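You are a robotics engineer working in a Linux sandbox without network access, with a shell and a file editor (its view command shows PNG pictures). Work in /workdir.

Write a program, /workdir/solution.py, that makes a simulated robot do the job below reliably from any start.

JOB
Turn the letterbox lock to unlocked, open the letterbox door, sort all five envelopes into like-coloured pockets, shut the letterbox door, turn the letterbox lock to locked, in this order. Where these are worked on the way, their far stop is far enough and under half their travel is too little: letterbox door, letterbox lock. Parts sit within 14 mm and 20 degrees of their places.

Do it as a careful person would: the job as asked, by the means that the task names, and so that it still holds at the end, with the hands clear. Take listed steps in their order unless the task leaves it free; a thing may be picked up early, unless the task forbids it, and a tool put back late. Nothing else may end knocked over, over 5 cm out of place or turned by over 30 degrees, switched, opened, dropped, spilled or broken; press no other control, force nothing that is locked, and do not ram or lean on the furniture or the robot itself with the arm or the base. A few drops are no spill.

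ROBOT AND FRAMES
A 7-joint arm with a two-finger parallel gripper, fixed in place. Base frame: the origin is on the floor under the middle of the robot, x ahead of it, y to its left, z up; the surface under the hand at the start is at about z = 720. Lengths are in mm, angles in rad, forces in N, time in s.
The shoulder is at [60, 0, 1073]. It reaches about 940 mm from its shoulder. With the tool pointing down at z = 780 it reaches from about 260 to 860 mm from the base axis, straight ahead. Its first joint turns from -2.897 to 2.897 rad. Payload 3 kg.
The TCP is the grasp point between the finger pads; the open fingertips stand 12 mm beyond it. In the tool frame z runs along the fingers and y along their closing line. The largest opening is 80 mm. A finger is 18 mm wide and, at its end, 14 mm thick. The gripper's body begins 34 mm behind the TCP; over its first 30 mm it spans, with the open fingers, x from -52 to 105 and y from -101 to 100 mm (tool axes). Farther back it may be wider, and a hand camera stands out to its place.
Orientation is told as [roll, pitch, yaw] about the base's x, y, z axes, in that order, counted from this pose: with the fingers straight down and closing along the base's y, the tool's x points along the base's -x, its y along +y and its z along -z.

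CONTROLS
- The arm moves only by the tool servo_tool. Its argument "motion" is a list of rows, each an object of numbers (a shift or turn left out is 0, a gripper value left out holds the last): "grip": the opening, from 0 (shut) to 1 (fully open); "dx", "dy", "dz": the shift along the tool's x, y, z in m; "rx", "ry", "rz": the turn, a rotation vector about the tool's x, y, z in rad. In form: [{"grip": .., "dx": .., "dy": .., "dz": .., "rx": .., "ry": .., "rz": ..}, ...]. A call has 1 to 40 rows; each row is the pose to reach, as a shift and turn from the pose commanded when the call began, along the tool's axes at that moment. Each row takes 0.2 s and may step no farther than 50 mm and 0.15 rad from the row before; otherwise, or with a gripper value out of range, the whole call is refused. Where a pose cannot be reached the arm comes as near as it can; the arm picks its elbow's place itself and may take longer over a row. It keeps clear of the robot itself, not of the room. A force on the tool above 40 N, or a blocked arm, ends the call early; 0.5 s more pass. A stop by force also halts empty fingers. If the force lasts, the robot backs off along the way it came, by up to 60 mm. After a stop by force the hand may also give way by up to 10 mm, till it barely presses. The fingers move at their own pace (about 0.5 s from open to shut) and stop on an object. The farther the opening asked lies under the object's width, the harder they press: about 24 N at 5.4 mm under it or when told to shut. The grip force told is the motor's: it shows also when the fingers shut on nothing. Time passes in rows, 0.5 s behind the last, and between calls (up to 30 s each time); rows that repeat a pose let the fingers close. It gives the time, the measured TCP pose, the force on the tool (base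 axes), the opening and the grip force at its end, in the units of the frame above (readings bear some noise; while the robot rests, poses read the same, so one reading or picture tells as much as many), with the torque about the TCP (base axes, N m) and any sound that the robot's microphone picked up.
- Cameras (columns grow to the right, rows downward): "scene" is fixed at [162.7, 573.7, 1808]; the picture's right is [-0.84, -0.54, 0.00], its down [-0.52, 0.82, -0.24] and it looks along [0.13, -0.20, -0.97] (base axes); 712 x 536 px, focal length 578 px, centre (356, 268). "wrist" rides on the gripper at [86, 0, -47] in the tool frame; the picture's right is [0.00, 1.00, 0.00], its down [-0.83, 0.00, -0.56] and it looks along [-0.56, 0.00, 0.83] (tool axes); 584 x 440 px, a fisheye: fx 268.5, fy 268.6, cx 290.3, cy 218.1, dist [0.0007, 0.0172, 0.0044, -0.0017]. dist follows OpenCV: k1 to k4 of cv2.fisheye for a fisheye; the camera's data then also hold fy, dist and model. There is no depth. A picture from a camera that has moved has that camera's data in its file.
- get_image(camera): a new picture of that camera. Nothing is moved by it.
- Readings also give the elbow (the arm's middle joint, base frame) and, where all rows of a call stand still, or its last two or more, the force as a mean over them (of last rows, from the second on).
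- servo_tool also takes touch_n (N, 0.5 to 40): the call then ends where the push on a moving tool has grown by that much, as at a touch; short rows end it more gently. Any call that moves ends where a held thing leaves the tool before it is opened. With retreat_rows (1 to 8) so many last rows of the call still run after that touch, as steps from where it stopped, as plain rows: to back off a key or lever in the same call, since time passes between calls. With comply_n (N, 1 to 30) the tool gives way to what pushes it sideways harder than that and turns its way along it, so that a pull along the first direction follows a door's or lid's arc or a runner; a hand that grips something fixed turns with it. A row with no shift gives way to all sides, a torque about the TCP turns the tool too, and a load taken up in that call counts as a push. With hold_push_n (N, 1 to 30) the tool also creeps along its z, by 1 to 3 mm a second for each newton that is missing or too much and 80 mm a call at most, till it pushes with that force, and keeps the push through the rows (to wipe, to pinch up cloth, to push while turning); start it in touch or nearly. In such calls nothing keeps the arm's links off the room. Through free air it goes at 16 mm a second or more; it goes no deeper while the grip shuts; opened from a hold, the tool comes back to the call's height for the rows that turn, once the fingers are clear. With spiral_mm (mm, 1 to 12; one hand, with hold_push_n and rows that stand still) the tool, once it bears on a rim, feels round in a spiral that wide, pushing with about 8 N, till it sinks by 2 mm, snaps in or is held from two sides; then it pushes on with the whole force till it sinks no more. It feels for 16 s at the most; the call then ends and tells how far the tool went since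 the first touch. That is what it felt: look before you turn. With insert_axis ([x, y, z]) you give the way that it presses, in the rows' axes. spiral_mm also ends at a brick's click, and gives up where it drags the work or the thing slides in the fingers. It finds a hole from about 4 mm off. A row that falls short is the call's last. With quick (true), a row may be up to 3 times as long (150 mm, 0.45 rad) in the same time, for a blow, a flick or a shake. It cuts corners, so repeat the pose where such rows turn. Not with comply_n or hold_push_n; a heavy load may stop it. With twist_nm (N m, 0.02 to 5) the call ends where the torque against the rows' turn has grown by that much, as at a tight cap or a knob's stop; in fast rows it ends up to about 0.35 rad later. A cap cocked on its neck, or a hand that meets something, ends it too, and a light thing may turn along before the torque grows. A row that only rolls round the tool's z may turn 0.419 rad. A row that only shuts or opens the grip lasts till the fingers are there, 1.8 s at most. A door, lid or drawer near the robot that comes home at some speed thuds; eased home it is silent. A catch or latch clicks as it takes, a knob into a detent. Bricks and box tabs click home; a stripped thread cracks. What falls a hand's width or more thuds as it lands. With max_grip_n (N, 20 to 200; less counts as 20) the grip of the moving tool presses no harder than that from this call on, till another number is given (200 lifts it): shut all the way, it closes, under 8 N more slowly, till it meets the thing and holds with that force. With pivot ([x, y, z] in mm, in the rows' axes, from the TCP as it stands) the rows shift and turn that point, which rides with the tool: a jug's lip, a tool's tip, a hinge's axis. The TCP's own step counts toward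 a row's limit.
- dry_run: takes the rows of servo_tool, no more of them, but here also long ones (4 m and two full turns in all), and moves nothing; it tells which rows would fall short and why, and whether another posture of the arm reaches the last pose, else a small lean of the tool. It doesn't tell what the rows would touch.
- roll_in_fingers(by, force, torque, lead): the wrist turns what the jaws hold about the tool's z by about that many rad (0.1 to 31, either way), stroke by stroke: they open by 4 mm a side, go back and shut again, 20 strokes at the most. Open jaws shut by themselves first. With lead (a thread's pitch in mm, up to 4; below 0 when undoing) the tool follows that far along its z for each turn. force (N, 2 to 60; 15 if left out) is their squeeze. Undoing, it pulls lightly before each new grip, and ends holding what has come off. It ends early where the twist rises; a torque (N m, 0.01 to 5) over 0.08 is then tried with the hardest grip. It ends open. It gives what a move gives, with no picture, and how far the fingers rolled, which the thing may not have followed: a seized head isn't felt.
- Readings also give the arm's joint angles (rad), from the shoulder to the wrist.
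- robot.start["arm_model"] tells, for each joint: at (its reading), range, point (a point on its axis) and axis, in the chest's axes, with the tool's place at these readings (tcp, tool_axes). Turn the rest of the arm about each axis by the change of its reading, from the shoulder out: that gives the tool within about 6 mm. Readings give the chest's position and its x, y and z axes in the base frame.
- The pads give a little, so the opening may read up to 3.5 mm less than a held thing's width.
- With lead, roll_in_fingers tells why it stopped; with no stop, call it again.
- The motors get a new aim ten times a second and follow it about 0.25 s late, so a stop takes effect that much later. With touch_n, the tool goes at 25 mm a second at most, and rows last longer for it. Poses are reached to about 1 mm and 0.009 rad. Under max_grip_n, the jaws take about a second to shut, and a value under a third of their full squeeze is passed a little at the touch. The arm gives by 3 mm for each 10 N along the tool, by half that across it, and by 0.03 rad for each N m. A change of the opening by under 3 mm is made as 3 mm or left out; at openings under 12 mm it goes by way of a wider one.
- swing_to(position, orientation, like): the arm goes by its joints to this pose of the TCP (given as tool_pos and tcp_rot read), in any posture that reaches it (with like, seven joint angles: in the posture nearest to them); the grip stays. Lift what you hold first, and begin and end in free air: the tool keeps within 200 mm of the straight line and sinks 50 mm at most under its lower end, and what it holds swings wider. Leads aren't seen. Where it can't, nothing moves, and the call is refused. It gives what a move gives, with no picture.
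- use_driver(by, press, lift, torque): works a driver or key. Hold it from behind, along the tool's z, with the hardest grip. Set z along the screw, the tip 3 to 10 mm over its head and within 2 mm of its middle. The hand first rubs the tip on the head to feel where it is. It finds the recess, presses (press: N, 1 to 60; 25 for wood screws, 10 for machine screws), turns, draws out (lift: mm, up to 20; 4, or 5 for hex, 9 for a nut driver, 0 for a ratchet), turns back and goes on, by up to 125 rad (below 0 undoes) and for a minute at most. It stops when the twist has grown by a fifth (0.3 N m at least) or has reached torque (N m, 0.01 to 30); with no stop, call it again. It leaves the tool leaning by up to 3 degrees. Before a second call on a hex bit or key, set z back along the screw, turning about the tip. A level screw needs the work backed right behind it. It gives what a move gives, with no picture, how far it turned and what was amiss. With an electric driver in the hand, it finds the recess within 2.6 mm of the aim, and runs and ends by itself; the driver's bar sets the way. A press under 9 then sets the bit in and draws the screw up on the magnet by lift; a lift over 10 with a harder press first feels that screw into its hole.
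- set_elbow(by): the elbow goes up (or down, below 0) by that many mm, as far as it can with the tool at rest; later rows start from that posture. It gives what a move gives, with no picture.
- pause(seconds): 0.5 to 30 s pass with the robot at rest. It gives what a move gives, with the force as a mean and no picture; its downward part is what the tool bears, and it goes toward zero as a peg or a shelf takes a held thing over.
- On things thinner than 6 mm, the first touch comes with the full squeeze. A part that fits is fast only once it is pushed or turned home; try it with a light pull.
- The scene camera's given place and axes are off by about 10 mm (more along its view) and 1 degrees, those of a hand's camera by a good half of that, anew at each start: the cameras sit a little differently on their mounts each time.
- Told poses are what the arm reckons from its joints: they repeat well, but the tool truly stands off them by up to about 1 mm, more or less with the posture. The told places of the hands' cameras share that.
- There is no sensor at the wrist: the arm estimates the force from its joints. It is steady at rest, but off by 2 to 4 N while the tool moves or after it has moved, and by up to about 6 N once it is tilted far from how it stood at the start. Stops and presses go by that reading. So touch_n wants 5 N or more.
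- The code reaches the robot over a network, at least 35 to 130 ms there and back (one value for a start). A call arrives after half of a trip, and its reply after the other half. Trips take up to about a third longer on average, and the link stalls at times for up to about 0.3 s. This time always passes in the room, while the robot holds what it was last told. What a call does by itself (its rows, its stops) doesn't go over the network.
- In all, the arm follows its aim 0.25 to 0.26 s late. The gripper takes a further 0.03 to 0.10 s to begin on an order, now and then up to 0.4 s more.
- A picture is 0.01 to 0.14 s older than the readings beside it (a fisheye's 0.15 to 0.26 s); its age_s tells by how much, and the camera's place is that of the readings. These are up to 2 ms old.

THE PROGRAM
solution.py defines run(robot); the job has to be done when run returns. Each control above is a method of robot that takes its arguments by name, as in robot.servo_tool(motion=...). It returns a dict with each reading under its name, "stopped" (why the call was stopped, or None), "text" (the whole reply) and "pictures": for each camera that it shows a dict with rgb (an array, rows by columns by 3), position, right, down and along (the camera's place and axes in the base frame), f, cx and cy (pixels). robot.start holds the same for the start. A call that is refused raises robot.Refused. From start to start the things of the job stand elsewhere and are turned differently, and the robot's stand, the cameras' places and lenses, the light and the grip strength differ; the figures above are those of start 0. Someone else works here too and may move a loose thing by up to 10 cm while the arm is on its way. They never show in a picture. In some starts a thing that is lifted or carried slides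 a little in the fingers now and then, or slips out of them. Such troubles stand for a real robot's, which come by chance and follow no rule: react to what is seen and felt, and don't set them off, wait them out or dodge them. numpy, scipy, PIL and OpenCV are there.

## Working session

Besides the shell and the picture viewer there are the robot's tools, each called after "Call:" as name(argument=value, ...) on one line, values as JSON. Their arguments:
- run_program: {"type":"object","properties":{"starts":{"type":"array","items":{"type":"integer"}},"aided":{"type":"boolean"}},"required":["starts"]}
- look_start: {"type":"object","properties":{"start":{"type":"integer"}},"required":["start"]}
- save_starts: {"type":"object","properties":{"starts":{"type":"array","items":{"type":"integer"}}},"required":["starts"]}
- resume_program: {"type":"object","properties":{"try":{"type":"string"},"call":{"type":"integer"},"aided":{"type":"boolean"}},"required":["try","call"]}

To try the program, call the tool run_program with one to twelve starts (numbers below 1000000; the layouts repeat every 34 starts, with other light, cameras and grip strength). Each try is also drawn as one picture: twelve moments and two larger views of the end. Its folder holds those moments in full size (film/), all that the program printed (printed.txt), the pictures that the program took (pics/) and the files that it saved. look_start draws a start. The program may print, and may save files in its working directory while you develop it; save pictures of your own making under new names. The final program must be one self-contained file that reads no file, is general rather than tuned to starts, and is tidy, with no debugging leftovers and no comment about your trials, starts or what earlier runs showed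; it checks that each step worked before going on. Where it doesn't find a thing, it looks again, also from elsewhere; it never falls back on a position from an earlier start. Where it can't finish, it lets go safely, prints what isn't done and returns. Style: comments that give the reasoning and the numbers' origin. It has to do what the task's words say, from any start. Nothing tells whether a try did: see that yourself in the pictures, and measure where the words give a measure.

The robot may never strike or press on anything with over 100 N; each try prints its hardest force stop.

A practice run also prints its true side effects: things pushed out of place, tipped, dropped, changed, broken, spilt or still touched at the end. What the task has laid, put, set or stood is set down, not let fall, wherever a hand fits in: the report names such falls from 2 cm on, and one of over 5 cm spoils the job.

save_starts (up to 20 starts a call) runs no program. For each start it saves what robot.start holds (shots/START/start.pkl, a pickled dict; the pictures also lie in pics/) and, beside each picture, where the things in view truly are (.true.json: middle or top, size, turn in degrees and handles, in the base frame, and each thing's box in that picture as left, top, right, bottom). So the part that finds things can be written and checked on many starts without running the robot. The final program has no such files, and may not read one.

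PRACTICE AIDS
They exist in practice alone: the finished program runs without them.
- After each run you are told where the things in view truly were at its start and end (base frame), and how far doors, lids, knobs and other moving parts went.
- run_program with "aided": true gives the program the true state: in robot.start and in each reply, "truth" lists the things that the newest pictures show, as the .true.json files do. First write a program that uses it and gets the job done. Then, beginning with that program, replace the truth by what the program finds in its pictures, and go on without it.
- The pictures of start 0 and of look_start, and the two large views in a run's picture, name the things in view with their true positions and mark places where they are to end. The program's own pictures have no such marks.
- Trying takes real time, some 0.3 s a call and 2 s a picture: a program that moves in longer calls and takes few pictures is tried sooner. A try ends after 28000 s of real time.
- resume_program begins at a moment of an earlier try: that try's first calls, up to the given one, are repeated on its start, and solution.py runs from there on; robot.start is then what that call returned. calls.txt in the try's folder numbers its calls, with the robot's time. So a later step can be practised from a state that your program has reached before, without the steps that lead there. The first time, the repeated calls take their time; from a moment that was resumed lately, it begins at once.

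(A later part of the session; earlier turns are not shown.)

```bash
cd /workdir; sed -n 1,520p solution.py
```

```text
"""Unlock and open the letterbox, sort five envelopes by colour, shut and lock it again.

Lengths are in mm. Angles are in degrees, but for the arm's joints (rad). A pose is a 4 x 4
matrix. Each thing has a frame of its own on the table top, in which its measures are given.
"""
from contextlib import suppress

import cv2
import numpy as np
from scipy.optimize import least_squares
from scipy.spatial.transform import Rotation

TABLE = 720.0


class Trouble(Exception):
    """A step did not work out."""


# ------------------------------------------------------------------ poses

def shift(x=0.0, y=0.0, z=0.0):
    T = np.eye(4)
    T[:3, 3] = x, y, z
    return T


def turn(axis, angle, through=(0, 0, 0)):
    """A turn about the line along 'x', 'y' or 'z' that goes through the given point."""
    T = np.eye(4)
    T[:3, :3] = Rotation.from_euler(axis, angle, degrees=True).as_matrix()
    T[:3, 3] = through - T[:3, :3] @ through
    return T


def twist(v):
    """The pose for a shift v[:3] and a rotation vector v[3:6] in degrees; also for many rows."""
    v = np.array(v, float)
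    T = np.zeros(v.shape[:-1] + (4, 4))
    T[..., :3, :3] = Rotation.from_rotvec(v[..., 3:6], degrees=True).as_matrix()
    T[..., :3, 3], T[..., 3, 3] = v[..., :3], 1
    return T


def on_table(x, y, yaw):
    return shift(x, y, TABLE) @ turn('z', yaw)


def yaw_of(T):
    return np.degrees(np.arctan2(T[1, 0], T[0, 0]))


def inv(T):
    return np.linalg.inv(T)


def carry(T, points):
    return np.asarray(points, float) @ T[:3, :3].T + T[:3, 3]


def apart(A, B):
    """Distance and angle between two poses."""
    angle = Rotation.from_matrix(A[:3, :3].T @ B[:3, :3]).magnitude()
    return np.linalg.norm(A[:3, 3] - B[:3, 3]), np.degrees(angle)


def between(A, B, t):
    spin = Rotation.from_matrix(A[:3, :3].T @ B[:3, :3]).as_rotvec(degrees=True)
    T = A @ twist([0, 0, 0, *(spin * t)])
    T[:3, 3] += (B[:3, 3] - A[:3, 3]) * t
    return T


def subdivide(poses, step, angle):
    """The poses after the first, with as many between them as keep each step this small."""
    out = []
    for A, B in zip(poses, poses[1:]):
        d, a = apart(A, B)
        n = max(1, int(np.ceil(max(d / step, a / angle))))
        out += [between(A, B, (i + 1) / n) for i in range(n)]
    return out


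def hand(position, yaw, pitch, roll):
    """A tool pose. With all angles 0 the fingers point along +y with the camera below them;
    yaw turns them to the left, pitch lowers them, and roll turns about them."""
    level = turn('x', -90) @ turn('z', 90)
    return shift(*position) @ turn('z', yaw) @ turn('x', -pitch) @ level @ turn('z', roll)


def drawn_back(T, by):
    return T @ shift(z=-by)


def raised(T, by):
    return shift(z=by) @ T


# ------------------------------------------------------------------ arm model and planning

# Link lengths and twists (a, d, sign of alpha) that reproduce robot.start['arm_model'], with the
# signs and zeros of its joint readings.
LINKS = ((0, 333, 0), (0, 0, -1), (0, 316, 1), (82.5, 0, 1), (-82.5, 384, -1), (0, 0, 1), (88, 0, 1))
JOINT_SIGN = np.array([1, 1, 1, -1, 1, -1, 1.0])
JOINT_ZERO = np.array([0, 0, 0, 0, 0, np.pi, np.pi / 4])
LOWER = np.array([-2.862, -1.727, -2.862, 0.105, -2.862, -0.575, -3.647])
UPPER = np.array([2.862, 1.727, 2.862, 3.036, 2.862, 3.124, 2.076])
ARM_FOOT = shift(60, 0, 740)
FLANGE_TO_TCP = shift(z=207) @ turn('z', 135)
FLANGE, HAND, FINGERS, NONE = 7, 8, 9, 10    # parts of the robot, numbered on from the links

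# Balls that cover the robot's outline as the scene camera shows it: link, x, y, z, radius.
BALLS = np.array(
    [(0, 0, 0, 60, 95), (0, -70, 0, 50, 80), (1, 0, -80, 0, 60), (1, 0, -30, 0, 60),
     (1, 0, 0, -120, 60), (1, 0, 0, -170, 60), (2, 0, 0, 30, 60), (2, 0, 0, 80, 60),
     (2, 0, -120, 0, 60), (2, 0, -170, 0, 60), (3, 0, 0, -60, 55), (3, 0, 0, -100, 60),
     (3, 80, 60, 0, 55), (3, 80, 20, 0, 55), (4, 0, 0, 20, 55), (4, 0, 0, 60, 55),
     (4, -80, 95, 0, 60), (4, -80, 60, 0, 55), (5, 0, 55, 0, 55), (5, 0, 80, 0, 50),
     (5, 0, 0, -220, 60), (5, 0, 45, -175, 50), (5, 0, 75, -135, 38), (5, 0, 88, -95, 36),
     (5, 0, 92, -55, 38), (6, 0, 0, 0, 52), (6, 45, 10, 0, 50), (6, 88, 35, 0, 50),
     (6, 88, -15, 0, 48), (7, 0, 0, 70, 46), (7, 25, 45, 82, 25), (7, 45, 25, 82, 25),
     (7, 42, 62, 85, 22), (7, 62, 42, 85, 22)]
    + [(HAND, 0, y, -53, 21) for y in np.linspace(-84, 84, 9)]           # gripper body, front
    + [(HAND, 0, y, -88, 30) for y in np.linspace(-74, 74, 7)]           # gripper body, rear
    + [(HAND, x, y, z, 13) for x, z in ((93, -54), (103, -68), (86, -68)) for y in (-5, 5)]
    + [(HAND, 58, 0, -86, 14), (HAND, -36, 0, -60, 22)]                  # camera arm, side box
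    + [(FINGERS, 0, y, z, r) for y in (-48, -16, 16, 48) for z, r in ((0, 14), (-22, 18))])

POLE = (-170, 180)    # where the scene camera's pole stands on the robot's own pedestal
ROOM = 1010           # the wall and the desk's lamp are a metre or more from the base
CEILING = 1600        # the scene camera hangs above this


def link_frames(q):
    """For each posture (row of q) the frames of the foot, the seven links and the tool."""
    angle = np.atleast_2d(q) * JOINT_SIGN + JOINT_ZERO
    c, s = np.cos(angle), np.sin(angle)
    F = np.empty((len(angle), 9, 4, 4))
    F[:, 0] = ARM_FOOT
    A = np.zeros((len(angle), 4, 4))
    A[:, 3, 3] = 1
    for i, (a, d, sin_a) in enumerate(LINKS):
        cos_a = 1 - abs(sin_a)
        A[:, 0, 0], A[:, 0, 1], A[:, 0, 3] = c[:, i], -s[:, i], a
        A[:, 1, 0], A[:, 1, 1], A[:, 1, 2:] = s[:, i] * cos_a, c[:, i] * cos_a, (-sin_a, -sin_a * d)
        A[:, 2, 0], A[:, 2, 1], A[:, 2, 2:] = s[:, i] * sin_a, c[:, i] * sin_a, (cos_a, cos_a * d)
        F[:, i + 1] = F[:, i] @ A
    F[:, HAND] = F[:, 7] @ FLANGE_TO_TCP
    return F


def jacobian(F):
    """With 300 mm weighed like one radian."""
    axes = F[:, 1:8, :3, 2] * JOINT_SIGN[:, None]
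    levers = F[:, HAND:, :3, 3] - F[:, 1:8, :3, 3]
    return np.concatenate([np.cross(axes, levers) / 300, axes], 2).transpose(0, 2, 1)


def solve_joints(T, q, rounds, margin):
    """Moves each posture to the pose T by the least joint motion, as the robot's own servo does.
    Gives the postures that got there and their indices."""
    for i in range(rounds + 1):
        F = link_frames(q)
        spin = Rotation.from_matrix(T[:3, :3] @ F[:, HAND, :3, :3].transpose(0, 2, 1)).as_rotvec()
        error = np.c_[(T[:3, 3] - F[:, HAND, :3, 3]) / 300, spin]
        size = np.linalg.norm(error, axis=1)
        if i == rounds or size.max() < 1e-3:
            break
        J = jacobian(F)
        Jt = J.transpose(0, 2, 1)
        damping = (1e-4 + 0.03 * size[:, None, None] ** 2) * np.eye(6)
        dq = (Jt @ np.linalg.solve(J @ Jt + damping, error[..., None]))[..., 0]
        dq *= 0.5 / np.maximum(np.abs(dq).max(1, keepdims=True), 0.5)
        q = np.clip(q + dq, LOWER + margin, UPPER - margin)
    good = np.flatnonzero(size < 4e-3)
    return q[good], good


def block(frame, low, high, near=NONE):
    """An obstacle. The robot's parts from number near on may come close to it, to work there."""
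    low, high = np.array(low, float), np.array(high, float)
    return frame @ shift(*(low + high) / 2), (high - low) / 2, near


def all_below(z, near=NONE):
    return block(shift(), (-2000, -2000, 0), (2000, 2000, z), near)


def distance_to(obstacle, points):
    frame, half, _ = obstacle
    d = np.abs((points - frame[:3, 3]) @ frame[:3, :3]) - half
    return np.linalg.norm(np.maximum(d, 0), axis=-1) + np.minimum(d.max(-1), 0)


def clearance(q, obstacles, load=()):
    """For each posture, the gaps to the room, to each obstacle and to the robot itself.
    The load is points in the tool's frame that outline what the hand holds."""
    balls = np.vstack([BALLS] + [(FINGERS, *point, 4) for point in load])
    link, radius = balls[:, 0].astype(int), balls[:, 4]
    F = link_frames(q)[:, np.minimum(link, HAND)]
    P = np.einsum('nsij,sj->nsi', F[..., :3, :3], balls[:, 1:4]) + F[..., :3, 3]
    moving = link >= 3
    gaps = [(np.minimum.reduce([ROOM - np.hypot(P[..., 0], P[..., 1]), CEILING - P[..., 2],
                                np.linalg.norm(P[..., :2] - POLE, axis=2) - 35]) - radius)[:, moving]]
    for obstacle in obstacles:
        part = moving & (link < obstacle[2])
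        gaps.append(distance_to(obstacle, P[:, part]) - radius[part])
    forearm = (link == 4) | (link == 5) & (balls[:, 3] < 0)
    for a, b, spare in ((link <= 2, link >= 5, -15), (forearm, link >= HAND, 10)):
        d = np.linalg.norm(P[:, a, None] - P[:, None, b], axis=3) - radius[a, None] - radius[b]
        gaps.append(d.min(2) + spare)
    return np.transpose([g.min(1) for g in gaps])


def best_posture(path, obstacles, now, load=()):
    """The posture at the path's first pose from which the servo runs the whole path best: clear
    of everything, off the joint limits and off singular postures. Gives its merit and the posture.
    A merit of about 3.5 or more means room to spare in all three; below 0 it is not to be used."""
    rng = np.random.default_rng(0)
    heading = np.arctan2(path[0][1, 3], path[0][0, 3] - ARM_FOOT[0, 3])
    upright = np.array([heading, 0.3, 0, 1.9, 0, 0.9, -0.8])
    seeds = np.vstack([now, upright + rng.normal(0, 1, (40, 7)) * [.2, .2, .2, .2, .2, .2, 1.5],
                       upright + rng.normal(0, 1, (240, 7)) * [.8, .4, 1.1, .4, 1.8, .6, 1.7]])
    q, _ = solve_joints(path[0], np.clip(seeds, LOWER, UPPER), 35, 0.15)
    q = q[np.unique((q / 0.1).round(), axis=0, return_index=True)[1]]
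    runs = q[:, None]
    for T in subdivide(path, 30, 6):
        if not len(runs):
            break
        q, good = solve_joints(T, runs[:, -1], 8, 0.04)
        smooth = np.abs(q - runs[good, -1]).max(1) < 0.4
        runs = np.concatenate([runs[good], q[:, None]], 1)[smooth]
    if not len(runs):
        return -np.inf, None
    each = runs.reshape(-1, 7)
    gap = clearance(each, obstacles, load).reshape(len(runs), -1).min(1)
    margin = np.minimum(runs - LOWER, UPPER - runs).min((1, 2))
    agility = np.linalg.svd(jacobian(link_frames(each)), compute_uv=False)[:, -1]
    agility = agility.reshape(len(runs), -1).min(1)
    merit = (2 * np.sqrt(np.clip(gap / 40, 0, 1)) + 1.5 * np.sqrt(np.minimum(margin / 0.4, 1))
             + np.minimum(agility / 0.2, 1) + np.where(gap < 2, gap - 10, 0)
             - 0.06 * np.linalg.norm(runs[:, 0] - now, axis=1)
             - 0.06 * np.linalg.norm(runs[:, 0] - upright, axis=1))
    return merit.max(), runs[merit.argmax(), 0]


def find_route(a, b, obstacles, load, rng, room=35.0, direct=True):
    """Postures to go through, on straight lines in joint space, to get from a to b."""
    def gaps(q):
        """swing_to refuses a nearly straight elbow (0.47 rad), so that counts as an obstacle."""
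        q = np.atleast_2d(q)
        return np.c_[clearance(q, obstacles, load), 100 * (q[:, 3] - 0.65)]

    at_ends = gaps([a, b])

    def advance(u, v):
        """How far from u toward v the way is free. Near an end of the route that has less room
        than is wanted, it is enough to be gaining on that."""
        q = np.linspace(u, v, int(np.abs(v - u).max() / 0.04) + 2)
        gained = [gap - 3 + room * np.abs(q - end).max(1, keepdims=True)
                  for end, gap in zip((a, b), at_ends)]
        tight = np.flatnonzero((gaps(q) < np.minimum(np.minimum(*gained), room)).any(1))
        return q[max(tight[0] - 2, 0)] if len(tight) else v

    def grow(tree, toward):
        """Extends the tree toward a posture. Only roomy postures are kept to grow on from."""
        way = min(tree, key=lambda way: np.linalg.norm(way[-1] - toward) * rng.uniform(1, 1.5))
        way = way + [advance(way[-1], toward)]
        if gaps(way[-1]).min() > room + 10:
            tree.append(way)
        return way

    def escape(end):
        """Small steps from an end of the route that each gain as much room as they can."""
        tree = [[end]]
        for _ in range(10):
            here = tree[-1][-1]
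            steps = np.clip(here + rng.normal(0, 0.1, (150, 7)), LOWER + 0.03, UPPER - 0.03)
            step = steps[gaps(steps).min(1).argmax()]
            if advance(here, step) is step:
                tree.append(tree[-1] + [step])
        return tree

    if direct and advance(a, b) is b:
        return [b]
    # One tree grows from each end toward random postures, ever farther afield, till they meet.
    trees = escape(a), escape(b)
    for i in range(200):
        aims = a + (b - a) * rng.uniform() + rng.normal(0, min(0.2 + i / 50, 1.2), (10, 7))
        aims = np.clip(aims, LOWER + 0.15, UPPER - 0.15)
        one = grow(trees[i % 2], aims[gaps(aims).min(1).argmax()])
        other = grow(trees[1 - i % 2], one[-1])
        if other[-1] is one[-1]:
            way = (one + other[-2::-1])[::1 - i % 2 * 2]
            route = [a]
            while len(way) > 1:    # leave out the corners that are not needed
                last = len(way) - 1 if direct or len(route) > 1 else len(way) - 2
                far = next((k for k in range(last, 1, -1) if advance(way[0], way[k]) is way[k]), 1)
                way = way[far:]
                route.append(way[0])
            return route[1:]
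    if room > 15:
        return find_route(a, b, obstacles, load, rng, room - 12, direct)
    raise Trouble('no free way for the arm')


def arm_error(q, offsets):
    """What takes the told pose of the hand to the true one, if the joints' zeros are off."""
    return link_frames(q + offsets)[:, HAND] @ inv(link_frames(q)[:, HAND])


# ------------------------------------------------------------------ driving the arm

TOOL_AT_REST = np.diag([-1.0, 1, -1])    # the tool's axes when tcp_rot reads zero


class Arm:
    """Drives the arm in true poses, that is with the offsets of its joints allowed for."""

    def __init__(self, robot):
        self.robot = robot
        self.reply = robot.start
        self.offsets = np.zeros(7)
        self.ordered = self.told    # the pose last commanded: servo rows count from there
        self.load = ()              # outline of what the fingers hold, in the tool's frame
        self.rng = np.random.default_rng(0)

    @property
    def joints(self):
        return np.array(self.reply['joint angles'])

    @property
    def opening(self):
        return self.reply['opening']

    @property
    def told(self):
        T = shift(*self.reply['tool_pos'])
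        T[:3, :3] = Rotation.from_euler('xyz', self.reply['tcp_rot']).as_matrix() @ TOOL_AT_REST
        return T

    @property
    def error(self):
        return arm_error(self.joints, self.offsets)[0]

    @property
    def pose(self):
        return self.error @ self.ordered

    def move(self, poses, step=25, **options):
        """Runs straight from pose to pose at step mm a row. Gives True if a touch that was asked
        for with touch_n ended the move; any other stop or shortfall is trouble."""
        todo = subdivide([self.pose] + list(poses), step, min(7.5, 0.5 * step + 0.5))
        for first in range(0, len(todo), 40):
            q, rows = self.joints[None], []
            for T in todo[first:first + 40]:
                q = np.vstack([solve_joints(T, q, 5, 0)[0], q])[:1]    # about where the joints will be
                goal = inv(arm_error(q, self.offsets)[0]) @ T
                D = inv(self.ordered) @ goal
                values = [*D[:3, 3] / 1000, *Rotation.from_matrix(D[:3, :3]).as_rotvec()]
                rows.append(dict(zip(('dx', 'dy', 'dz', 'rx', 'ry', 'rz'), map(float, values))))
            self.reply = self.robot.servo_tool(motion=rows, **options)
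            distance, angle = apart(goal, self.told)
            if self.reply['stopped'] or distance > 6 or angle > 3:
                if self.halted() and 'touch_n' in options:
                    return True
                raise Trouble('the arm stopped short: %s' % (self.reply['stopped'] or 'out of reach'))
            self.ordered = goal
        return False

    def halted(self):
        """Takes stock after a call that did not get there. Gives the robot's reason, if any."""
        self.ordered = self.told
        if 'left the tool' in (self.reply['stopped'] or ''):
            self.load = ()
            raise Trouble('it slipped out of the fingers')
        return self.reply['stopped']

    def grip(self, opening):
        self.reply = self.robot.servo_tool(motion=[{'grip': opening / 80}] * 4)
        if self.reply['stopped']:
            raise Trouble('the fingers stopped short: %s' % self.halted())

    def travel(self, goal, obstacles):
        """Goes to a posture. swing_to picks its own way, so it is given short hops."""
        for attempt in range(6):
            last = self.joints
            hops = []
            for via in find_route(last, goal, obstacles, self.load, self.rng, direct=attempt < 2):
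                hops += list(np.linspace(last, via, int(np.abs(via - last).max() / 0.6) + 2)[1:])
                last = via
            if all(self.swing(q) for q in hops):
                return
        raise Trouble('the arm does not take the posture asked for')

    def swing(self, q):
        """Gives whether the arm got into this posture."""
        T = link_frames(q)[0, HAND]
        angles = Rotation.from_matrix(T[:3, :3] @ TOOL_AT_REST).as_euler('xyz')
        try:
            self.reply = self.robot.swing_to(position=T[:3, 3].tolist(), orientation=angles.tolist(),
                                             like=q.tolist())
        except self.robot.Refused:
            return False
        if self.reply['stopped']:
            raise Trouble('the arm stopped short: %s' % self.halted())
        self.ordered = T if apart(T, self.told)[0] < 4 else self.told
        return np.abs(q - self.joints).max() < 0.3

    def choose(self, paths, obstacles, enough):
        """Of paths that would all do, given in the order of liking, the best one's merit and
        index and the posture to start it in (None if the arm can run none of them)."""
        best = (0, None, None)
        for i, path in enumerate(paths):
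            merit, q = best_posture(path, obstacles, self.joints, self.load)
            if merit - 0.03 * i > best[0]:
                best = (merit - 0.03 * i, i, q)
            if merit > enough:
                break
        return best


# ------------------------------------------------------------------ the things
# Their measures are taken from calibrated pictures of the wrist camera.

# Letterbox: x to the right, y inward, z up from the middle of its foot. It stands loose and is
# so light that a push of 2 N slides it, so every stroke on it has to follow its parts exactly.
BOX, RACK, STAND = 'letterbox', 'rack', 'stand'
BOX_TOP = 292.0
HINGE = (-86.0, -44.7, 0.0)
DOOR_STOP = 112.0
PANEL_Y = -47.0                # the door's painted panel
KEY = (59.3, -62.0, 143.0)     # middle of the key's bow, a disc of 23 x 6
LOCKED, UNLOCKED = 0.0, 90.0   # the bow lies level, or stands upright
KEY_PLAY = 13.0                # the key winds up this far before the lock follows it
LETTER = (230.0, 120.0)        # the brown envelope in it; it stands on a short edge

# Rack: x along the pockets, y from the lowest pocket to the highest.
POCKETS = ('brown', 'red', 'purple', 'orange', 'teal')
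POCKET_Y = dict(zip(POCKETS, -54.0 + 32 * np.arange(5)))
POCKET_RIM = dict(zip(POCKETS, 72.0 + 10 * np.arange(5)))
POCKET_LENGTH, POCKET_WIDTH, POCKET_DEPTH = 238.0, 14.0, 60.0    # inside

# Stand: x along its slots, y the way the envelopes in them lean. These four are stiff: "cards".
SLOTS = ('purple', 'teal', 'red', 'orange')
SLOT_Y = dict(zip(SLOTS, -48.0 + 32 * np.arange(4)))
STAND_TOP = 36.0
CARD = (220.0, 110.0)
CARD_PIVOT, CARD_TOP, CARD_LEAN = 21.0, 116.0, 5.0    # they lean about the slot's middle


def size_of(colour):
    return CARD if colour in SLOTS else LETTER


def door_frame(angle):
    """Takes a point of the shut door to where it is with the door this far open."""
    return turn('z', -angle, HINGE)


def pocket_middle(colour):
    return shift(0, POCKET_Y[colour], POCKET_RIM[colour] - POCKET_DEPTH / 2)


def card_in_slot(colour):
    """The middle of a card's top edge in the stand's frame."""
    return shift(0, SLOT_Y[colour], CARD_PIVOT) @ turn('x', -CARD_LEAN) @ shift(z=CARD_TOP - CARD_PIVOT)


def letter_frame(corner, slew, lean):
    """The letter in the box by its top right corner: x along its top edge, y up its length, z out
    of its front. Slew brings its right edge forward, lean its top."""
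    return shift(*corner) @ turn('z', -slew) @ turn('x', 90 + lean)


# It leans on the back wall. Pulled forward from the far left, it comes to rest across the corner
# by the hinge, with its top right corner out of the box.
LETTER_AT_BACK = letter_frame((68, 47, 220), 0, -20)
LETTER_TIPPED = letter_frame((-2, -92, 222), 32, 18)


def outline(x0, x1, y0, y1, step=25):
    corners = np.array([(x0, y0, 0), (x1, y0, 0), (x1, y1, 0), (x0, y1, 0)], float)
    return np.vstack([np.linspace(a, b, int(np.linalg.norm(b - a) / step) + 1, endpoint=False)
                      for a, b in zip(corners, np.roll(corners, -1, 0))])


# ------------------------------------------------------------------ pictures

FIELD = 1.05    # rad from its axis, up to which the fisheye's round picture is clean
LIGHT, RED, YELLOW = X, Y, Z = np.eye(3)
MOVED = (120, 120, 0, 0, 0, 30)    # how far to search for a thing that someone may have moved


class View:
    """A wrist picture, with the camera's told pose and the arm's joints when it was taken."""

    def __init__(self, picture, joints):
        self.joints = joints
        self.pose = shift(*picture['position'])
        self.pose[:3, :3] = np.c_[picture['right'], picture['down'], picture['along']]
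        self.told = self.pose
        self.focal = np.float32([picture['f'], picture['fy']])
        self.centre = np.float32([picture['cx'], picture['cy']])
        self.dist = picture['dist']
        self.rgb = np.asarray(picture['rgb'], np.float32)
        # Lightness, redness and yellowness as logarithms: differences between two spots then
        # depend neither on the exposure nor on the colour cast.
        r, g, b = np.log(cv2.GaussianBlur(self.rgb, (0, 0), 0.6) + 8).transpose(2, 0, 1)
        self.tones = np.dstack([(r + g + b) / 3, r - g, (r + g) / 2 - b])

    def project(self, p):
        """Pixels of points in the camera's own axes; far off the picture if they are not in view."""
        off_axis = np.hypot(p[..., :1], p[..., 1:2]) + 1e-6
        angle = np.arctan2(off_axis, p[..., 2:])
        bent = angle * np.polyval(np.float32([*self.dist[::-1], 1]), angle ** 2)
        pixels = p[..., :2] * (bent / off_axis) * self.focal + self.centre
        return np.where(angle < FIELD, pixels, -9).astype(np.float32)

    def sample(self, poses, points):
```

```bash
cd /workdir; sed -n 520,930p solution.py
```

```text
    def sample(self, poses, points):
        """The tones at a thing's points, for each of many poses of it; nan where not in view."""
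        local = (inv(self.pose) @ poses).astype(np.float32)
        p = np.float32(points) @ local[:, :3, :3].transpose(0, 2, 1) + local[:, None, :3, 3]
        return cv2.remap(self.tones, self.project(p), None, cv2.INTER_LINEAR, borderValue=(np.nan,) * 3)

    def flatten(self, frame, xs, ys):
        """The picture as it lies on the x-y plane of a frame: a row for each y, a column for each x."""
        x, y = np.meshgrid(xs, ys)
        pixels = self.project(carry(inv(self.pose) @ frame, np.stack([x, y, 0 * x], -1)))
        return cv2.remap(self.rgb, pixels, None, cv2.INTER_CUBIC)


def upright(y):
    """The plane at this y of a thing's frame, with its x along x and its y along z."""
    return shift(y=y) @ turn('x', 90)


def calibration(views, box):
    """How the wrist camera really sits on the hand and how far off the joints' zeros are: the
    values for which the details of the door's painted panel fall on the same spots in all views.
    Also gives the letterbox's pose with the door's plane corrected, and the misfit that is left."""
    xs, zs = np.arange(-75, 75, 0.4), np.arange(35, 247, 0.4)
    panel = box @ upright(PANEL_Y)
    sift, found = cv2.SIFT_create(contrastThreshold=0.02), []
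    for view in views:
        grey = cv2.normalize(view.flatten(panel, xs, zs).mean(2), None, 0, 255, cv2.NORM_MINMAX, cv2.CV_8U)
        keys, looks = sift.detectAndCompute(grey, None)
        spots = np.array([(*k.pt, 0) for k in keys]).reshape(-1, 3) * 0.4 + (xs[0], zs[0], 0)
        found.append((spots, looks, carry(inv(view.pose) @ panel, spots)))
    matches = []    # for each detail seen twice: the two views and the rays in their cameras' axes
    for i, j in zip(*np.triu_indices(len(views), 1)):
        (spots_i, looks_i, rays_i), (spots_j, looks_j, rays_j) = found[i], found[j]
        if min(len(spots_i), len(spots_j)) < 2:
            continue
        for best, second in cv2.BFMatcher().knnMatch(looks_i, looks_j, 2):
            a, b = best.queryIdx, best.trainIdx
            if (best.distance < 0.7 * second.distance and np.linalg.norm(spots_i[a] - spots_j[b]) < 30
                    and np.linalg.norm(spots_i[a, :2] - KEY[::2]) > 25):    # the key stands out of the plane
                matches.append(((i, j), (rays_i[a], rays_j[b])))
    if len(matches) < 200:
        raise Trouble('too little of the letterbox door is seen')
    which, rays = map(np.array, zip(*matches))
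    joints, told = np.array([v.joints for v in views]), np.array([v.told for v in views])

    def unpack(v):
        # An offset of the first or the last joint can't be told from a shift of the box or the camera.
        return twist(v[:6]), np.radians([0, *v[6:11], 0]), box @ shift(y=v[11]) @ turn('z', v[12])

    def misfit(v):
        mount, offsets, moved = unpack(v)
        eyes = (inv(moved @ upright(PANEL_Y)) @ arm_error(joints, offsets) @ told @ mount)[which]
        d = np.einsum('nkij,nkj->nki', eyes[..., :3, :3], rays)
        spots = eyes[..., :2, 3] - d[..., :2] * eyes[..., 2:3, 3] / d[..., 2:]
        return np.r_[(spots[:, 0] - spots[:, 1]).ravel(), 0.03 * v[:6], 3 * v[6:11]]

    v = np.zeros(13)
    for scale in (3, 0.3):
        result = least_squares(misfit, v, loss='soft_l1', f_scale=scale)
        v = result.x
    return *unpack(v), np.median(np.abs(result.fun))


def probes(spots, others, contrast):
    """Tests for a thing's looks. Each compares a spot with another, given in the thing's frame. It
    is met if the first differs from the second by about contrast or more, in lightness or in hue."""
    return np.concatenate(np.broadcast_arrays(spots, others, contrast), -1, dtype=np.float32).reshape(-1, 9)


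def rate(views, looks, poses):
    """How well a thing's looks are met at each of these poses: near 1 if fully, 0 by chance.
    The limits set on such ratings lie between what the thing gives and what its empty place gives."""
    points, contrast = np.vstack([looks[:, :3], looks[:, 3:6]]), looks[:, 6:]
    size = np.linalg.norm(contrast, axis=1)
    heeded = np.where(contrast[:, :1] != 0, LIGHT, RED + YELLOW).astype(np.float32)
    total = np.zeros(len(poses))
    for view in views:
        for i in range(0, len(poses), 2000):
            d = np.subtract(*np.split(view.sample(poses[i:i + 2000], points), 2, 1)) * heeded
            # The cosine between the difference seen and the one expected, less where that is faint.
            met = np.einsum('npk,pk->np', d, contrast) / size
            met /= np.sqrt(np.einsum('npk,npk->np', d, d) + size ** 2 / 6)
            total[i:i + 2000] += np.nan_to_num(met).mean(1)
    return total / len(views)


def fit(views, looks, frame, spread, tries=3000, about=(0, 0, 0)):
    """The pose near frame at which a thing's looks are met best, and its rating. Spread is how far
    to search along the frame's axes and round them, about the given point. The best tries are
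    bred on in ever smaller steps."""
    rng = np.random.default_rng(0)
    frame, back = frame @ shift(*about), inv(shift(*about))
    spread = np.float32(spread)
    v = rng.uniform(-1, 1, (tries, 6)) * spread
    step = spread / tries ** (1 / np.count_nonzero(spread))
    for keep in (tries // 100 + 30, 40, 30, 20, 15, 10, 10, 10, 10, 1):
        rating = rate(views, looks, frame @ twist(v) @ back)
        best = v[np.argsort(-rating)[:keep]]
        bred = np.repeat(best, 15, 0) + rng.normal(0, 1, (15 * keep, 6)) * step
        v = np.vstack([best, np.clip(bred, -spread, spread)])
        step *= 0.72
    return frame @ twist(best[0]) @ back, rating.max()


def grid(xs, ys, zs):
    return np.stack(np.meshgrid(xs, ys, zs, indexing='ij'), -1).reshape(-1, 3)


def track(views, looks, frame, rise=0):
    """Where a thing stands that was at frame when it was last seen, and the rating of that. It may
    have been moved by up to 10 cm since, so that is tried too, and believed if it fits clearly better.
    With rise, its height is fitted too, which takes up the arm's own error in this posture."""
    coarse, fine = looks
    frame = on_table(*frame[:2, 3], yaw_of(frame))
    elsewhere, _ = fit(views, coarse, frame, MOVED, 30000)
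    near = (fit(views, fine, T, (20, 14, 0, 0, 0, 5), 5000)[0] for T in (frame, elsewhere))
    stay, move = (fit(views, fine, T, (5, 5, rise, 0, 0, 3)) for T in near)
    return move if move[1] > stay[1] + 0.03 else stay


# ------------------------------------------------------------------ how the things look

# Tones against the grey of the desk and the letterbox, as measured in the wrist camera's pictures.
COLOURS = dict(zip(POCKETS, np.array([(0, 0.2, 0.43), (0, 0.67, 0.42), (0, 0.2, -0.25), (0, 0.41, 0.76),
                                      (0, -0.45, -0.2)])))
WOOD = np.array([0, 0.28, 0.5])


def edge(points, inward, contrast, gaps):
    """Probes across an edge. Narrow gaps make a fit exact; wide ones lead to it from afar."""
    return np.vstack([probes(points + gap * inward, points - gap * inward, contrast) for gap in gaps])


def line(points, across, contrast):
    """Probes for a thin line that differs from what lies on either side of it."""
    return np.vstack([probes(points, points + side * across, contrast) for side in (-1, 1)])


def moved(looks, T):
    return np.c_[carry(T, looks[:, :3]), carry(T, looks[:, 3:6]), looks[:, 6:]]


# A thing's looks come in pairs: coarse ones to find it by, and fine ones to measure it by.

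def door_front_looks():
    """The painted panel. Coarse: its patches of colour against blank spots (x, z, x, z, contrast).
    Fine: the strokes of its lettering, its dots and the gap round the door."""
    patches = [(x, 177, 0.6 * x, 201, c) for x in (-48, -15, 13, 44)                    # lettering
               for c in (-0.25 * LIGHT, (0, -0.1, 0.06))]
    patches += [(x, z, blank, 100, 0.35 * YELLOW) for x, z, blank in                    # bouquet
                ((-3, 135, -52), (20, 135, 52), (-20, 115, -52), (3, 110, 52))]
    patches += [(-60, 235, -25, 230, 0.2 * YELLOW), (60, 235, 25, 230, 0.2 * YELLOW),   # twigs
                (-49, 209, -25, 210, -0.2 * YELLOW), (0, 82, 35, 70, (0, -0.08, 0.1)),  # butterfly, stems
                (60, 137, 55, 105, -LIGHT), (60, 137, 60, 205, -LIGHT),                 # key
                (-35, 268, -25, 225, -LIGHT), (35, 268, 25, 225, -LIGHT)]               # letter slot
    strokes = grid((-48.6, -24.2, -17.2, -7.3, 5.6, 12.6, 22.6, 37.3, 46, 53.6), PANEL_Y, 169.5)
    blobs = np.insert([(-56, 170), (-42.7, 182.5), (-33.3, 172), (-23.6, 184.8)], 1, PANEL_Y, 1)
    dots = np.vstack([grid(np.linspace(-59.2, -20.2, 5), PANEL_Y, 54),
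                      grid(np.linspace(30.4, 59.4, 4), PANEL_Y, 45)])
    coarse = np.vstack([probes((x, PANEL_Y, z), (u, PANEL_Y, v), c) for x, z, u, v, c in patches])
    fine = [coarse, coarse, line(strokes, 3 * X, -1.5 * LIGHT), line(dots, 3 * X, -0.3 * LIGHT),
            line(blobs, 3 * X, -1.5 * LIGHT), line(blobs, 3 * Z, -1.5 * LIGHT),
            line(grid((-46, -43, -40), PANEL_Y, 165.8), 3 * Z, -1.5 * LIGHT),
            line(grid((-90.5, 90.5), -50, np.arange(50, 240, 30)), 2 * X, -0.6 * LIGHT)]
    return coarse, np.vstack(fine)


def door_back_looks():
    """The lock's dark body over its light cam, the dark hood behind the slot and the rail at the foot."""
    body = grid((57, 62), -43, 150)
    return np.vstack([probes(body, body + away, -0.5 * LIGHT) for away in (-14 * X, 12 * Z, -12 * Z)] + [
        edge(grid(53, -43, (108, 120, 132)), X, 0.2 * LIGHT, (2.5,)),
        edge(grid(np.arange(-20, 41, 20), -43, 243), Z, -0.7 * LIGHT, (1.5, 4)),
        edge(grid(np.arange(-40, 61, 30), -43, 40), -Z, -0.2 * LIGHT, (5,))])


def open_box_looks():
    """Light metal rails against the shade behind or below them, and two screw holes in the back wall."""
    def rails(gap):
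        heights, widths = np.arange(60, 250, 30), np.arange(-60, 61, 30)
        return np.vstack([edge(grid(-90, 37, heights), -X, 0.25 * LIGHT, (gap,)),
                          edge(grid(90, 37, heights), X, 0.25 * LIGHT, (gap,)),
                          edge(grid(91.5, -50, heights - 30), X, 0.2 * LIGHT, (gap,)),
                          edge(grid(widths, -50, 277), Z, 0.6 * LIGHT, (gap,)),
                          line(grid(widths, -50, 13), 7 * Z, 0.25 * LIGHT),
                          probes(grid(97, -50, (13, 283)), grid(85, -50, (13, 283)), -0.3 * LIGHT)])

    holes = grid((-70.3, 70.3), 47, 196)
    return rails(4), np.vstack([rails(1.7), line(holes, 5 * X, LIGHT), line(holes, 5 * Z, LIGHT)])


def key_looks():
    """The black bow about its own middle: dark within its faces and its rim, lighter beyond them.
    Only its two sides count, for the rest is seen against the dark face of the lock."""
    angles = np.radians([0, -15, -30, -45, 180, 195, 210, 225])
    ring = np.c_[np.cos(angles), np.sin(angles), 0 * angles]
    return np.vstack([probes(ring * 10.5 + side * 1.8 * Z, ring * 12.5 + side * 4.2 * Z, -LIGHT)
                      for side in (-1, 1)])


def stripes(spots, tones, beyond):
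    """Coarse looks of a row of coloured strips, each given by three spots along it: every strip
    against the next one, and its outer spots against the desk beyond its ends."""
    tones, outer = 0.8 * np.array(tones)[:, None], spots[:, ::2]
    looks = np.vstack([probes(spots[1:], spots[:-1], np.diff(tones, axis=0)),
                       probes(outer, outer * (0, 1, 1) + grid((-beyond, beyond), 0, 0), tones)])
    return looks[looks[:, 6:].any(1)]


def rack_looks():
    """Fine: the rims, which catch more light than what lies below them on either side."""
    coarse = stripes(np.array([grid((-110, 0, 110), POCKET_Y[c], POCKET_RIM[c]) for c in POCKETS]),
                     [COLOURS[c] for c in POCKETS], 143)
    fine = [coarse]
    for colour, y, z in zip(POCKETS, POCKET_Y.values(), POCKET_RIM.values()):
        fine.append(line(grid(np.linspace(-100, 100, 5), (y - 8.5, y + 8.5), z), 3.5 * Y, 0.7 * LIGHT))
        for end in (-1, 1):
            spots = grid(end * 120.5, (y - 4, y + 4), z)
            fine += [probes(spots, spots - end * 4 * X, 0.7 * LIGHT),
                     probes(spots, spots + end * 4 * X, COLOURS[colour])]
    return coarse, np.vstack(fine)


def card_looks(colour):
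    """A standing card about the middle of its top edge, against wood or desk."""
    contrast = 0.8 * (COLOURS[colour] - WOOD / 2)
    top = grid(np.linspace(-100, 100, 6), 0, -1)
    within, beyond = (np.array([-1, 1]) * (CARD[0] / 2 + by) for by in (-4, 4))
    return np.vstack([line(top, 2.5 * Y, contrast), line(top, 7 * Y, contrast),
                      probes(grid(within, 0, (-2, -10)), grid(beyond, 0, (2, -10)), contrast)])


def stand_looks(cards):
    """The wooden block with the cards that are still in it and the dark slots of the others. Once
    a card has been drawn, the rest may have tipped the other way, so only their feet count."""
    spots, tones = [], []
    fine = [edge(grid(end * 118, (-32, 0, 32), STAND_TOP), -end * X, WOOD, (2, 8)) for end in (-1, 1)]
    fine += [edge(grid((-80, 0, 80), side * 58, STAND_TOP), -side * Y, WOOD, (2, 8)) for side in (-1, 1)]
    for colour, y in SLOT_Y.items():
        slot = grid((-90, -30, 30, 90), y, STAND_TOP)
        if colour in cards:
            spots.append(carry(card_in_slot(colour), grid((-95, 0, 70), 0, -12)))    # clear of the stamp
            tones.append(COLOURS[colour])
            fine.append(line(slot + 6 * Z, 7 * Y, 0.8 * (COLOURS[colour] - WOOD)))
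            if len(cards) == len(SLOTS):
                fine.append(moved(card_looks(colour), card_in_slot(colour))[::2])
        else:
            spots.append(grid((-100, 0, 100), y * 0.85, STAND_TOP))
            tones.append(WOOD)
            fine.append(line(slot, 4 * Y, -0.7 * LIGHT))
    sides = probes(grid((-70, 70), (-40, 40), STAND_TOP), grid((-70, 70), (-80, 80), STAND_TOP), WOOD)
    coarse = stripes(np.array(spots), tones, 135)
    return coarse if len(cards) == 4 else np.vstack([coarse, sides]), np.vstack(fine)


def letter_looks():
    """The brown letter in the frame of letter_frame, by its top edge and its long edges."""
    down = np.arange(-15, -190, -25)
    return np.vstack([edge(grid(np.arange(-10, -120, -20), 0, 0), -Y, 0.35 * YELLOW, (1.5, 5)),
                      edge(grid(0, down, 0), -X, 0.35 * YELLOW, (1.5, 5, 15)),
                      edge(grid(-LETTER[1], down[::2], 0), X, 0.35 * YELLOW, (1.5, 5))])


# ------------------------------------------------------------------ strokes of the hand

AJAR = 30.0                       # so far open, the door's top edge is clear of the box
GRIP_DEPTH = 24.0                 # as deep as the pads go, so that a card may slide and still be held
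SLANTS = (45, 51, 38, 56, 32)     # of the fingers to the key's axis


def key_grip(slant, angle):
    """The hand on the key's bow. A level hand would strain the wrist, so it comes slantwise in the
    bow's plane, and stands 7 mm off the bow's middle to keep the fingers' corners off the door."""
    stand_off = 7 + 0.8 * max(0, slant - 51)
    return turn('y', angle, KEY) @ hand((KEY[0], KEY[1] - stand_off, KEY[2]), -slant, 0, -90)


def key_stroke(slant, start, end, out=0.0):
    """Turns the key, which stands this far out of the lock. It is overturned by its play and then
    eased back, so that nothing is wound up when the fingers let go. All the while the hand leans
    inward a little: the cam only passes behind the frame if the door is quite shut, and at
    'locked' the least pull draws the key."""
    angles = [*np.linspace(start, end + np.sign(end - start) * KEY_PLAY, 18), end]
    presses = np.linspace(2, 3.5, 19) if end < start else np.full(19, 0.7)
    grips = [shift(y=y) @ key_grip(slant, a) for y, a in zip([-out, *presses], [start, *angles])]
    return [drawn_back(grips[0], 70)] + grips + [drawn_back(grips[-1], 60)]


def pull_stroke(slant, door, key):
    """Pulls the door ajar by the key, which stays in the lock while that is unlocked."""
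    arc = [door_frame(a) @ key_grip(slant, key) for a in np.linspace(door, AJAR, 8)]
    return [drawn_back(arc[0], 70)] + arc + [drawn_back(arc[-1], 60)]


def push_stroke(start, end, flip, tilt):
    """Swings the door with the shut fingers against its top edge. They come down 9 degrees behind
    it. Tilt leans the hand about the edge that touches, where the arm can't reach upright. It
    fades out toward AJAR, at a rate that keeps the camera 8 mm off the box's roof."""
    edge, side, lead = ((70, -36, 256), -27, -9) if end > start else ((70, -50, 278), -59, 9)

    def at(angle):
        return (door_frame(angle) @ turn('x', -np.clip((angle - AJAR) / 2, 0, tilt), edge)
                @ shift(70, side, 268) @ turn('z', 90 + flip) @ turn('x', 180))

    arc = [at(a) for a in np.linspace(start + lead, end, 24)]
    off = at(end + lead / 4)
    return [drawn_back(arc[0], 70)] + arc + [off, drawn_back(off, 70)]


# The gripper's body is wider than the doorway, so the letter can't be gripped where it stands.
# One open finger slides it to the left by its edge, hooks it with the step behind its pad and
# pulls it over. The poses (position, yaw, pitch, roll) are those that leave the most room, 4 mm
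# or more, between the outlines of the hand and the box.
SLIDE = [((73.3, -17.3, 99.0), -26, 38, -98), ((48.1, -15.8, 99.4), -22, 42, -85),
         ((31.8, -15.6, 102.0), -16, 47, -75), ((18.6, -16.0, 107.1), -8, 51, -66)]
HOOK = [((21.9, -9.3, 99.4), -2, 52, -63), ((14.7, -9.9, 99.7), 4, 52, -60)]
PULL = [((13.5, -33.0, 104.1), 6, 43, -59), ((13.1, -55.3, 103.4), 10, 36, -57),
        ((2.7, -63.9, 103.9), 16, 36, -49), ((-8.4, -73.1, 104.5), 23, 36, -40),
        ((-10.6, -82.9, 104.0), 28, 36, -34), ((-8.5, -89.5, 101.3), 32, 36, -33)]
UNHOOK = [((14.6, -116.6, 121.0), 34, 36, -33), ((46.3, -163.5, 162.2), 34, 36, -33)]


def hook_stroke():
    """Its parts with their paces. The pull is brisk, or the letter creeps off the pad."""
    slide, hook, pull, unhook = ([hand(*row) for row in rows] for rows in (SLIDE, HOOK, PULL, UNHOOK))
    way_in = [shift(-8) @ drawn_back(slide[0], 130), shift(-6) @ drawn_back(slide[0], 16)]
    return [(way_in, 10), ([drawn_back(slide[0], 12)] + slide, 4), (hook, 4), (pull, 8), (unhook[:1], 5),
            (unhook[1:], 10)]


# The hand in the letter's frame, 11 mm in from both edges of its top right corner.
PINCH = shift(-11, -11, 0) @ turn('z', 62) @ turn('y', -90) @ turn('z', -90)
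# The way out past the door's edge and over the sill: the hand's shift, the letter's slew and lean.
WITHDRAW = [((15, -10, 2), 34, 48), ((30, -20, 4), 33, 44), ((34, -36, 8), 25, 37),
            ((38, -55, 14), 14, 31), ((40, -80, 18), 6, 30), ((40, -105, 34), 6, 32)]


def pinch_stroke(letter, end):
    """The way to the tipped letter's corner, and the way out with it. In line with the letter the
    hand would meet the box's roof, so it comes 33 degrees off and the paper bends."""
    at = turn('z', -2, letter[:3, 3]) @ letter @ shift(0, -7, 1) @ turn('x', 33) @ shift(z=-2) @ PINCH
    way_out = [letter_frame(at[:3, 3] + by, slew, lean) @ shift(11, 11, 0) @ PINCH
               for by, slew, lean in WITHDRAW + [(end, 6, 32)]]
    return [shift(5, -15) @ drawn_back(at, 80), drawn_back(at, 35), at], way_out


def edge_grip(along, depth, tilt):
    """The hand on an envelope's top edge, in the frame of that edge's middle."""
    return shift(along, 0, -depth) @ turn('y', -tilt) @ turn('x', 180)


def draw_stroke(card, held):
    """Down onto a card as it leans, and out with it. It is set upright about the middle of its slot
    first, because at its lean it jams there and lifts the stand. The fingers are thicker higher
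    up, so they only go deep once nearly shut, or they would push the next card over."""
    up = CARD_TOP - CARD_PIVOT
    upright = shift(*carry(card, -up * Z)) @ turn('z', yaw_of(card)) @ shift(z=up) @ held
    at = drawn_back(card @ held, GRIP_DEPTH - 6)
    return [drawn_back(at, 140), drawn_back(at, 30), at, between(card @ held, upright, 0.3), upright,
            raised(upright, 40), raised(upright, 150)]


def tipping_stroke(card):
    """Tips a card over to the stand's +y by dragging its top edge with a shut finger's tip, which
    stands 12 mm beyond the TCP. The arm gives enough to press 2.5 mm too low."""
    at = shift(*card[:3, 3]) @ turn('z', yaw_of(card)) @ shift(0, 5, 12 - 2.5) @ turn('x', 180)
    over = at @ shift(y=-15)
    return [raised(at, 100), raised(at, 12), at, over, raised(over, 100)]


def letter_grip(tilt):
    """PINCH, with the letter lying on a long edge, is a tilt of 62. On the way out of the box the
    letter creeps about 2 mm along."""
    return edge_grip(9 - LETTER[0] / 2, 11, tilt)


def envelope_outline(size, held):
    return carry(inv(held) @ turn('x', 90), outline(-size[0] / 2, size[0] / 2, -size[1], 0))


def steepening_stroke(tilt):
    """Rests the letter's far corner on the frame's origin and turns the hand upright about the
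    pads. The letter starts dipped by 12 degrees, so that only this corner touches."""
    def at(u):
        return (shift(-5 * u, 0, 3 * u) @ turn('y', 12 * (1 - u)) @ shift(-LETTER[0] / 2, 0, LETTER[1])
                @ letter_grip(62 + (tilt - 62) * u))

    turning = [at(u) for u in np.linspace(0, 1, 8)]
    return [raised(turning[0], 130)] + turning + [raised(turning[-1], 130)]


def pocket_stroke(colour, held, flip, lean, short):
    """Puts an envelope into its pocket. It goes in along its own plane, so that it may have slid
    down in the fingers, and leans as it will rest, so that the hand clears the others. Short keeps
    its near end that much off the floor, where the hand has no room lower down.
    The pocket is only 8 mm longer than the letter. So the letter's far corner dips in first, well
    short of the pocket's end, and goes up to that end; then the near corner follows."""
    length, height = size_of(colour)

    def at(forward, sunk, dip):
        middle = max(sunk, 0) / 2    # leaning about this point, it keeps off both walls alike
        plane = shift(0, POCKET_Y[colour], POCKET_RIM[colour] - middle) @ turn('x', -lean) @ turn('z', flip)
        foot = plane @ shift(forward, 0, middle - sunk) @ turn('y', dip, (length / 2, 0, 0))
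        return foot @ shift(z=height) @ held

    back, ahead, dip = (0, 0, 0) if colour in SLOTS else (-12, (POCKET_LENGTH - length) / 2 - 1, 8)
    deepest = min(POCKET_DEPTH + 2, (POCKET_WIDTH - 3) / np.tan(np.radians(abs(lean))))
    down = at(-short / 8, deepest, np.degrees(short / length))
    return [at(back, -86, dip), at(back, -30, dip), at(back, 14, dip), at(ahead, 14, dip), at(ahead, 14, 0),
            at(0, 22, 0), down, drawn_back(down, 120)]
```

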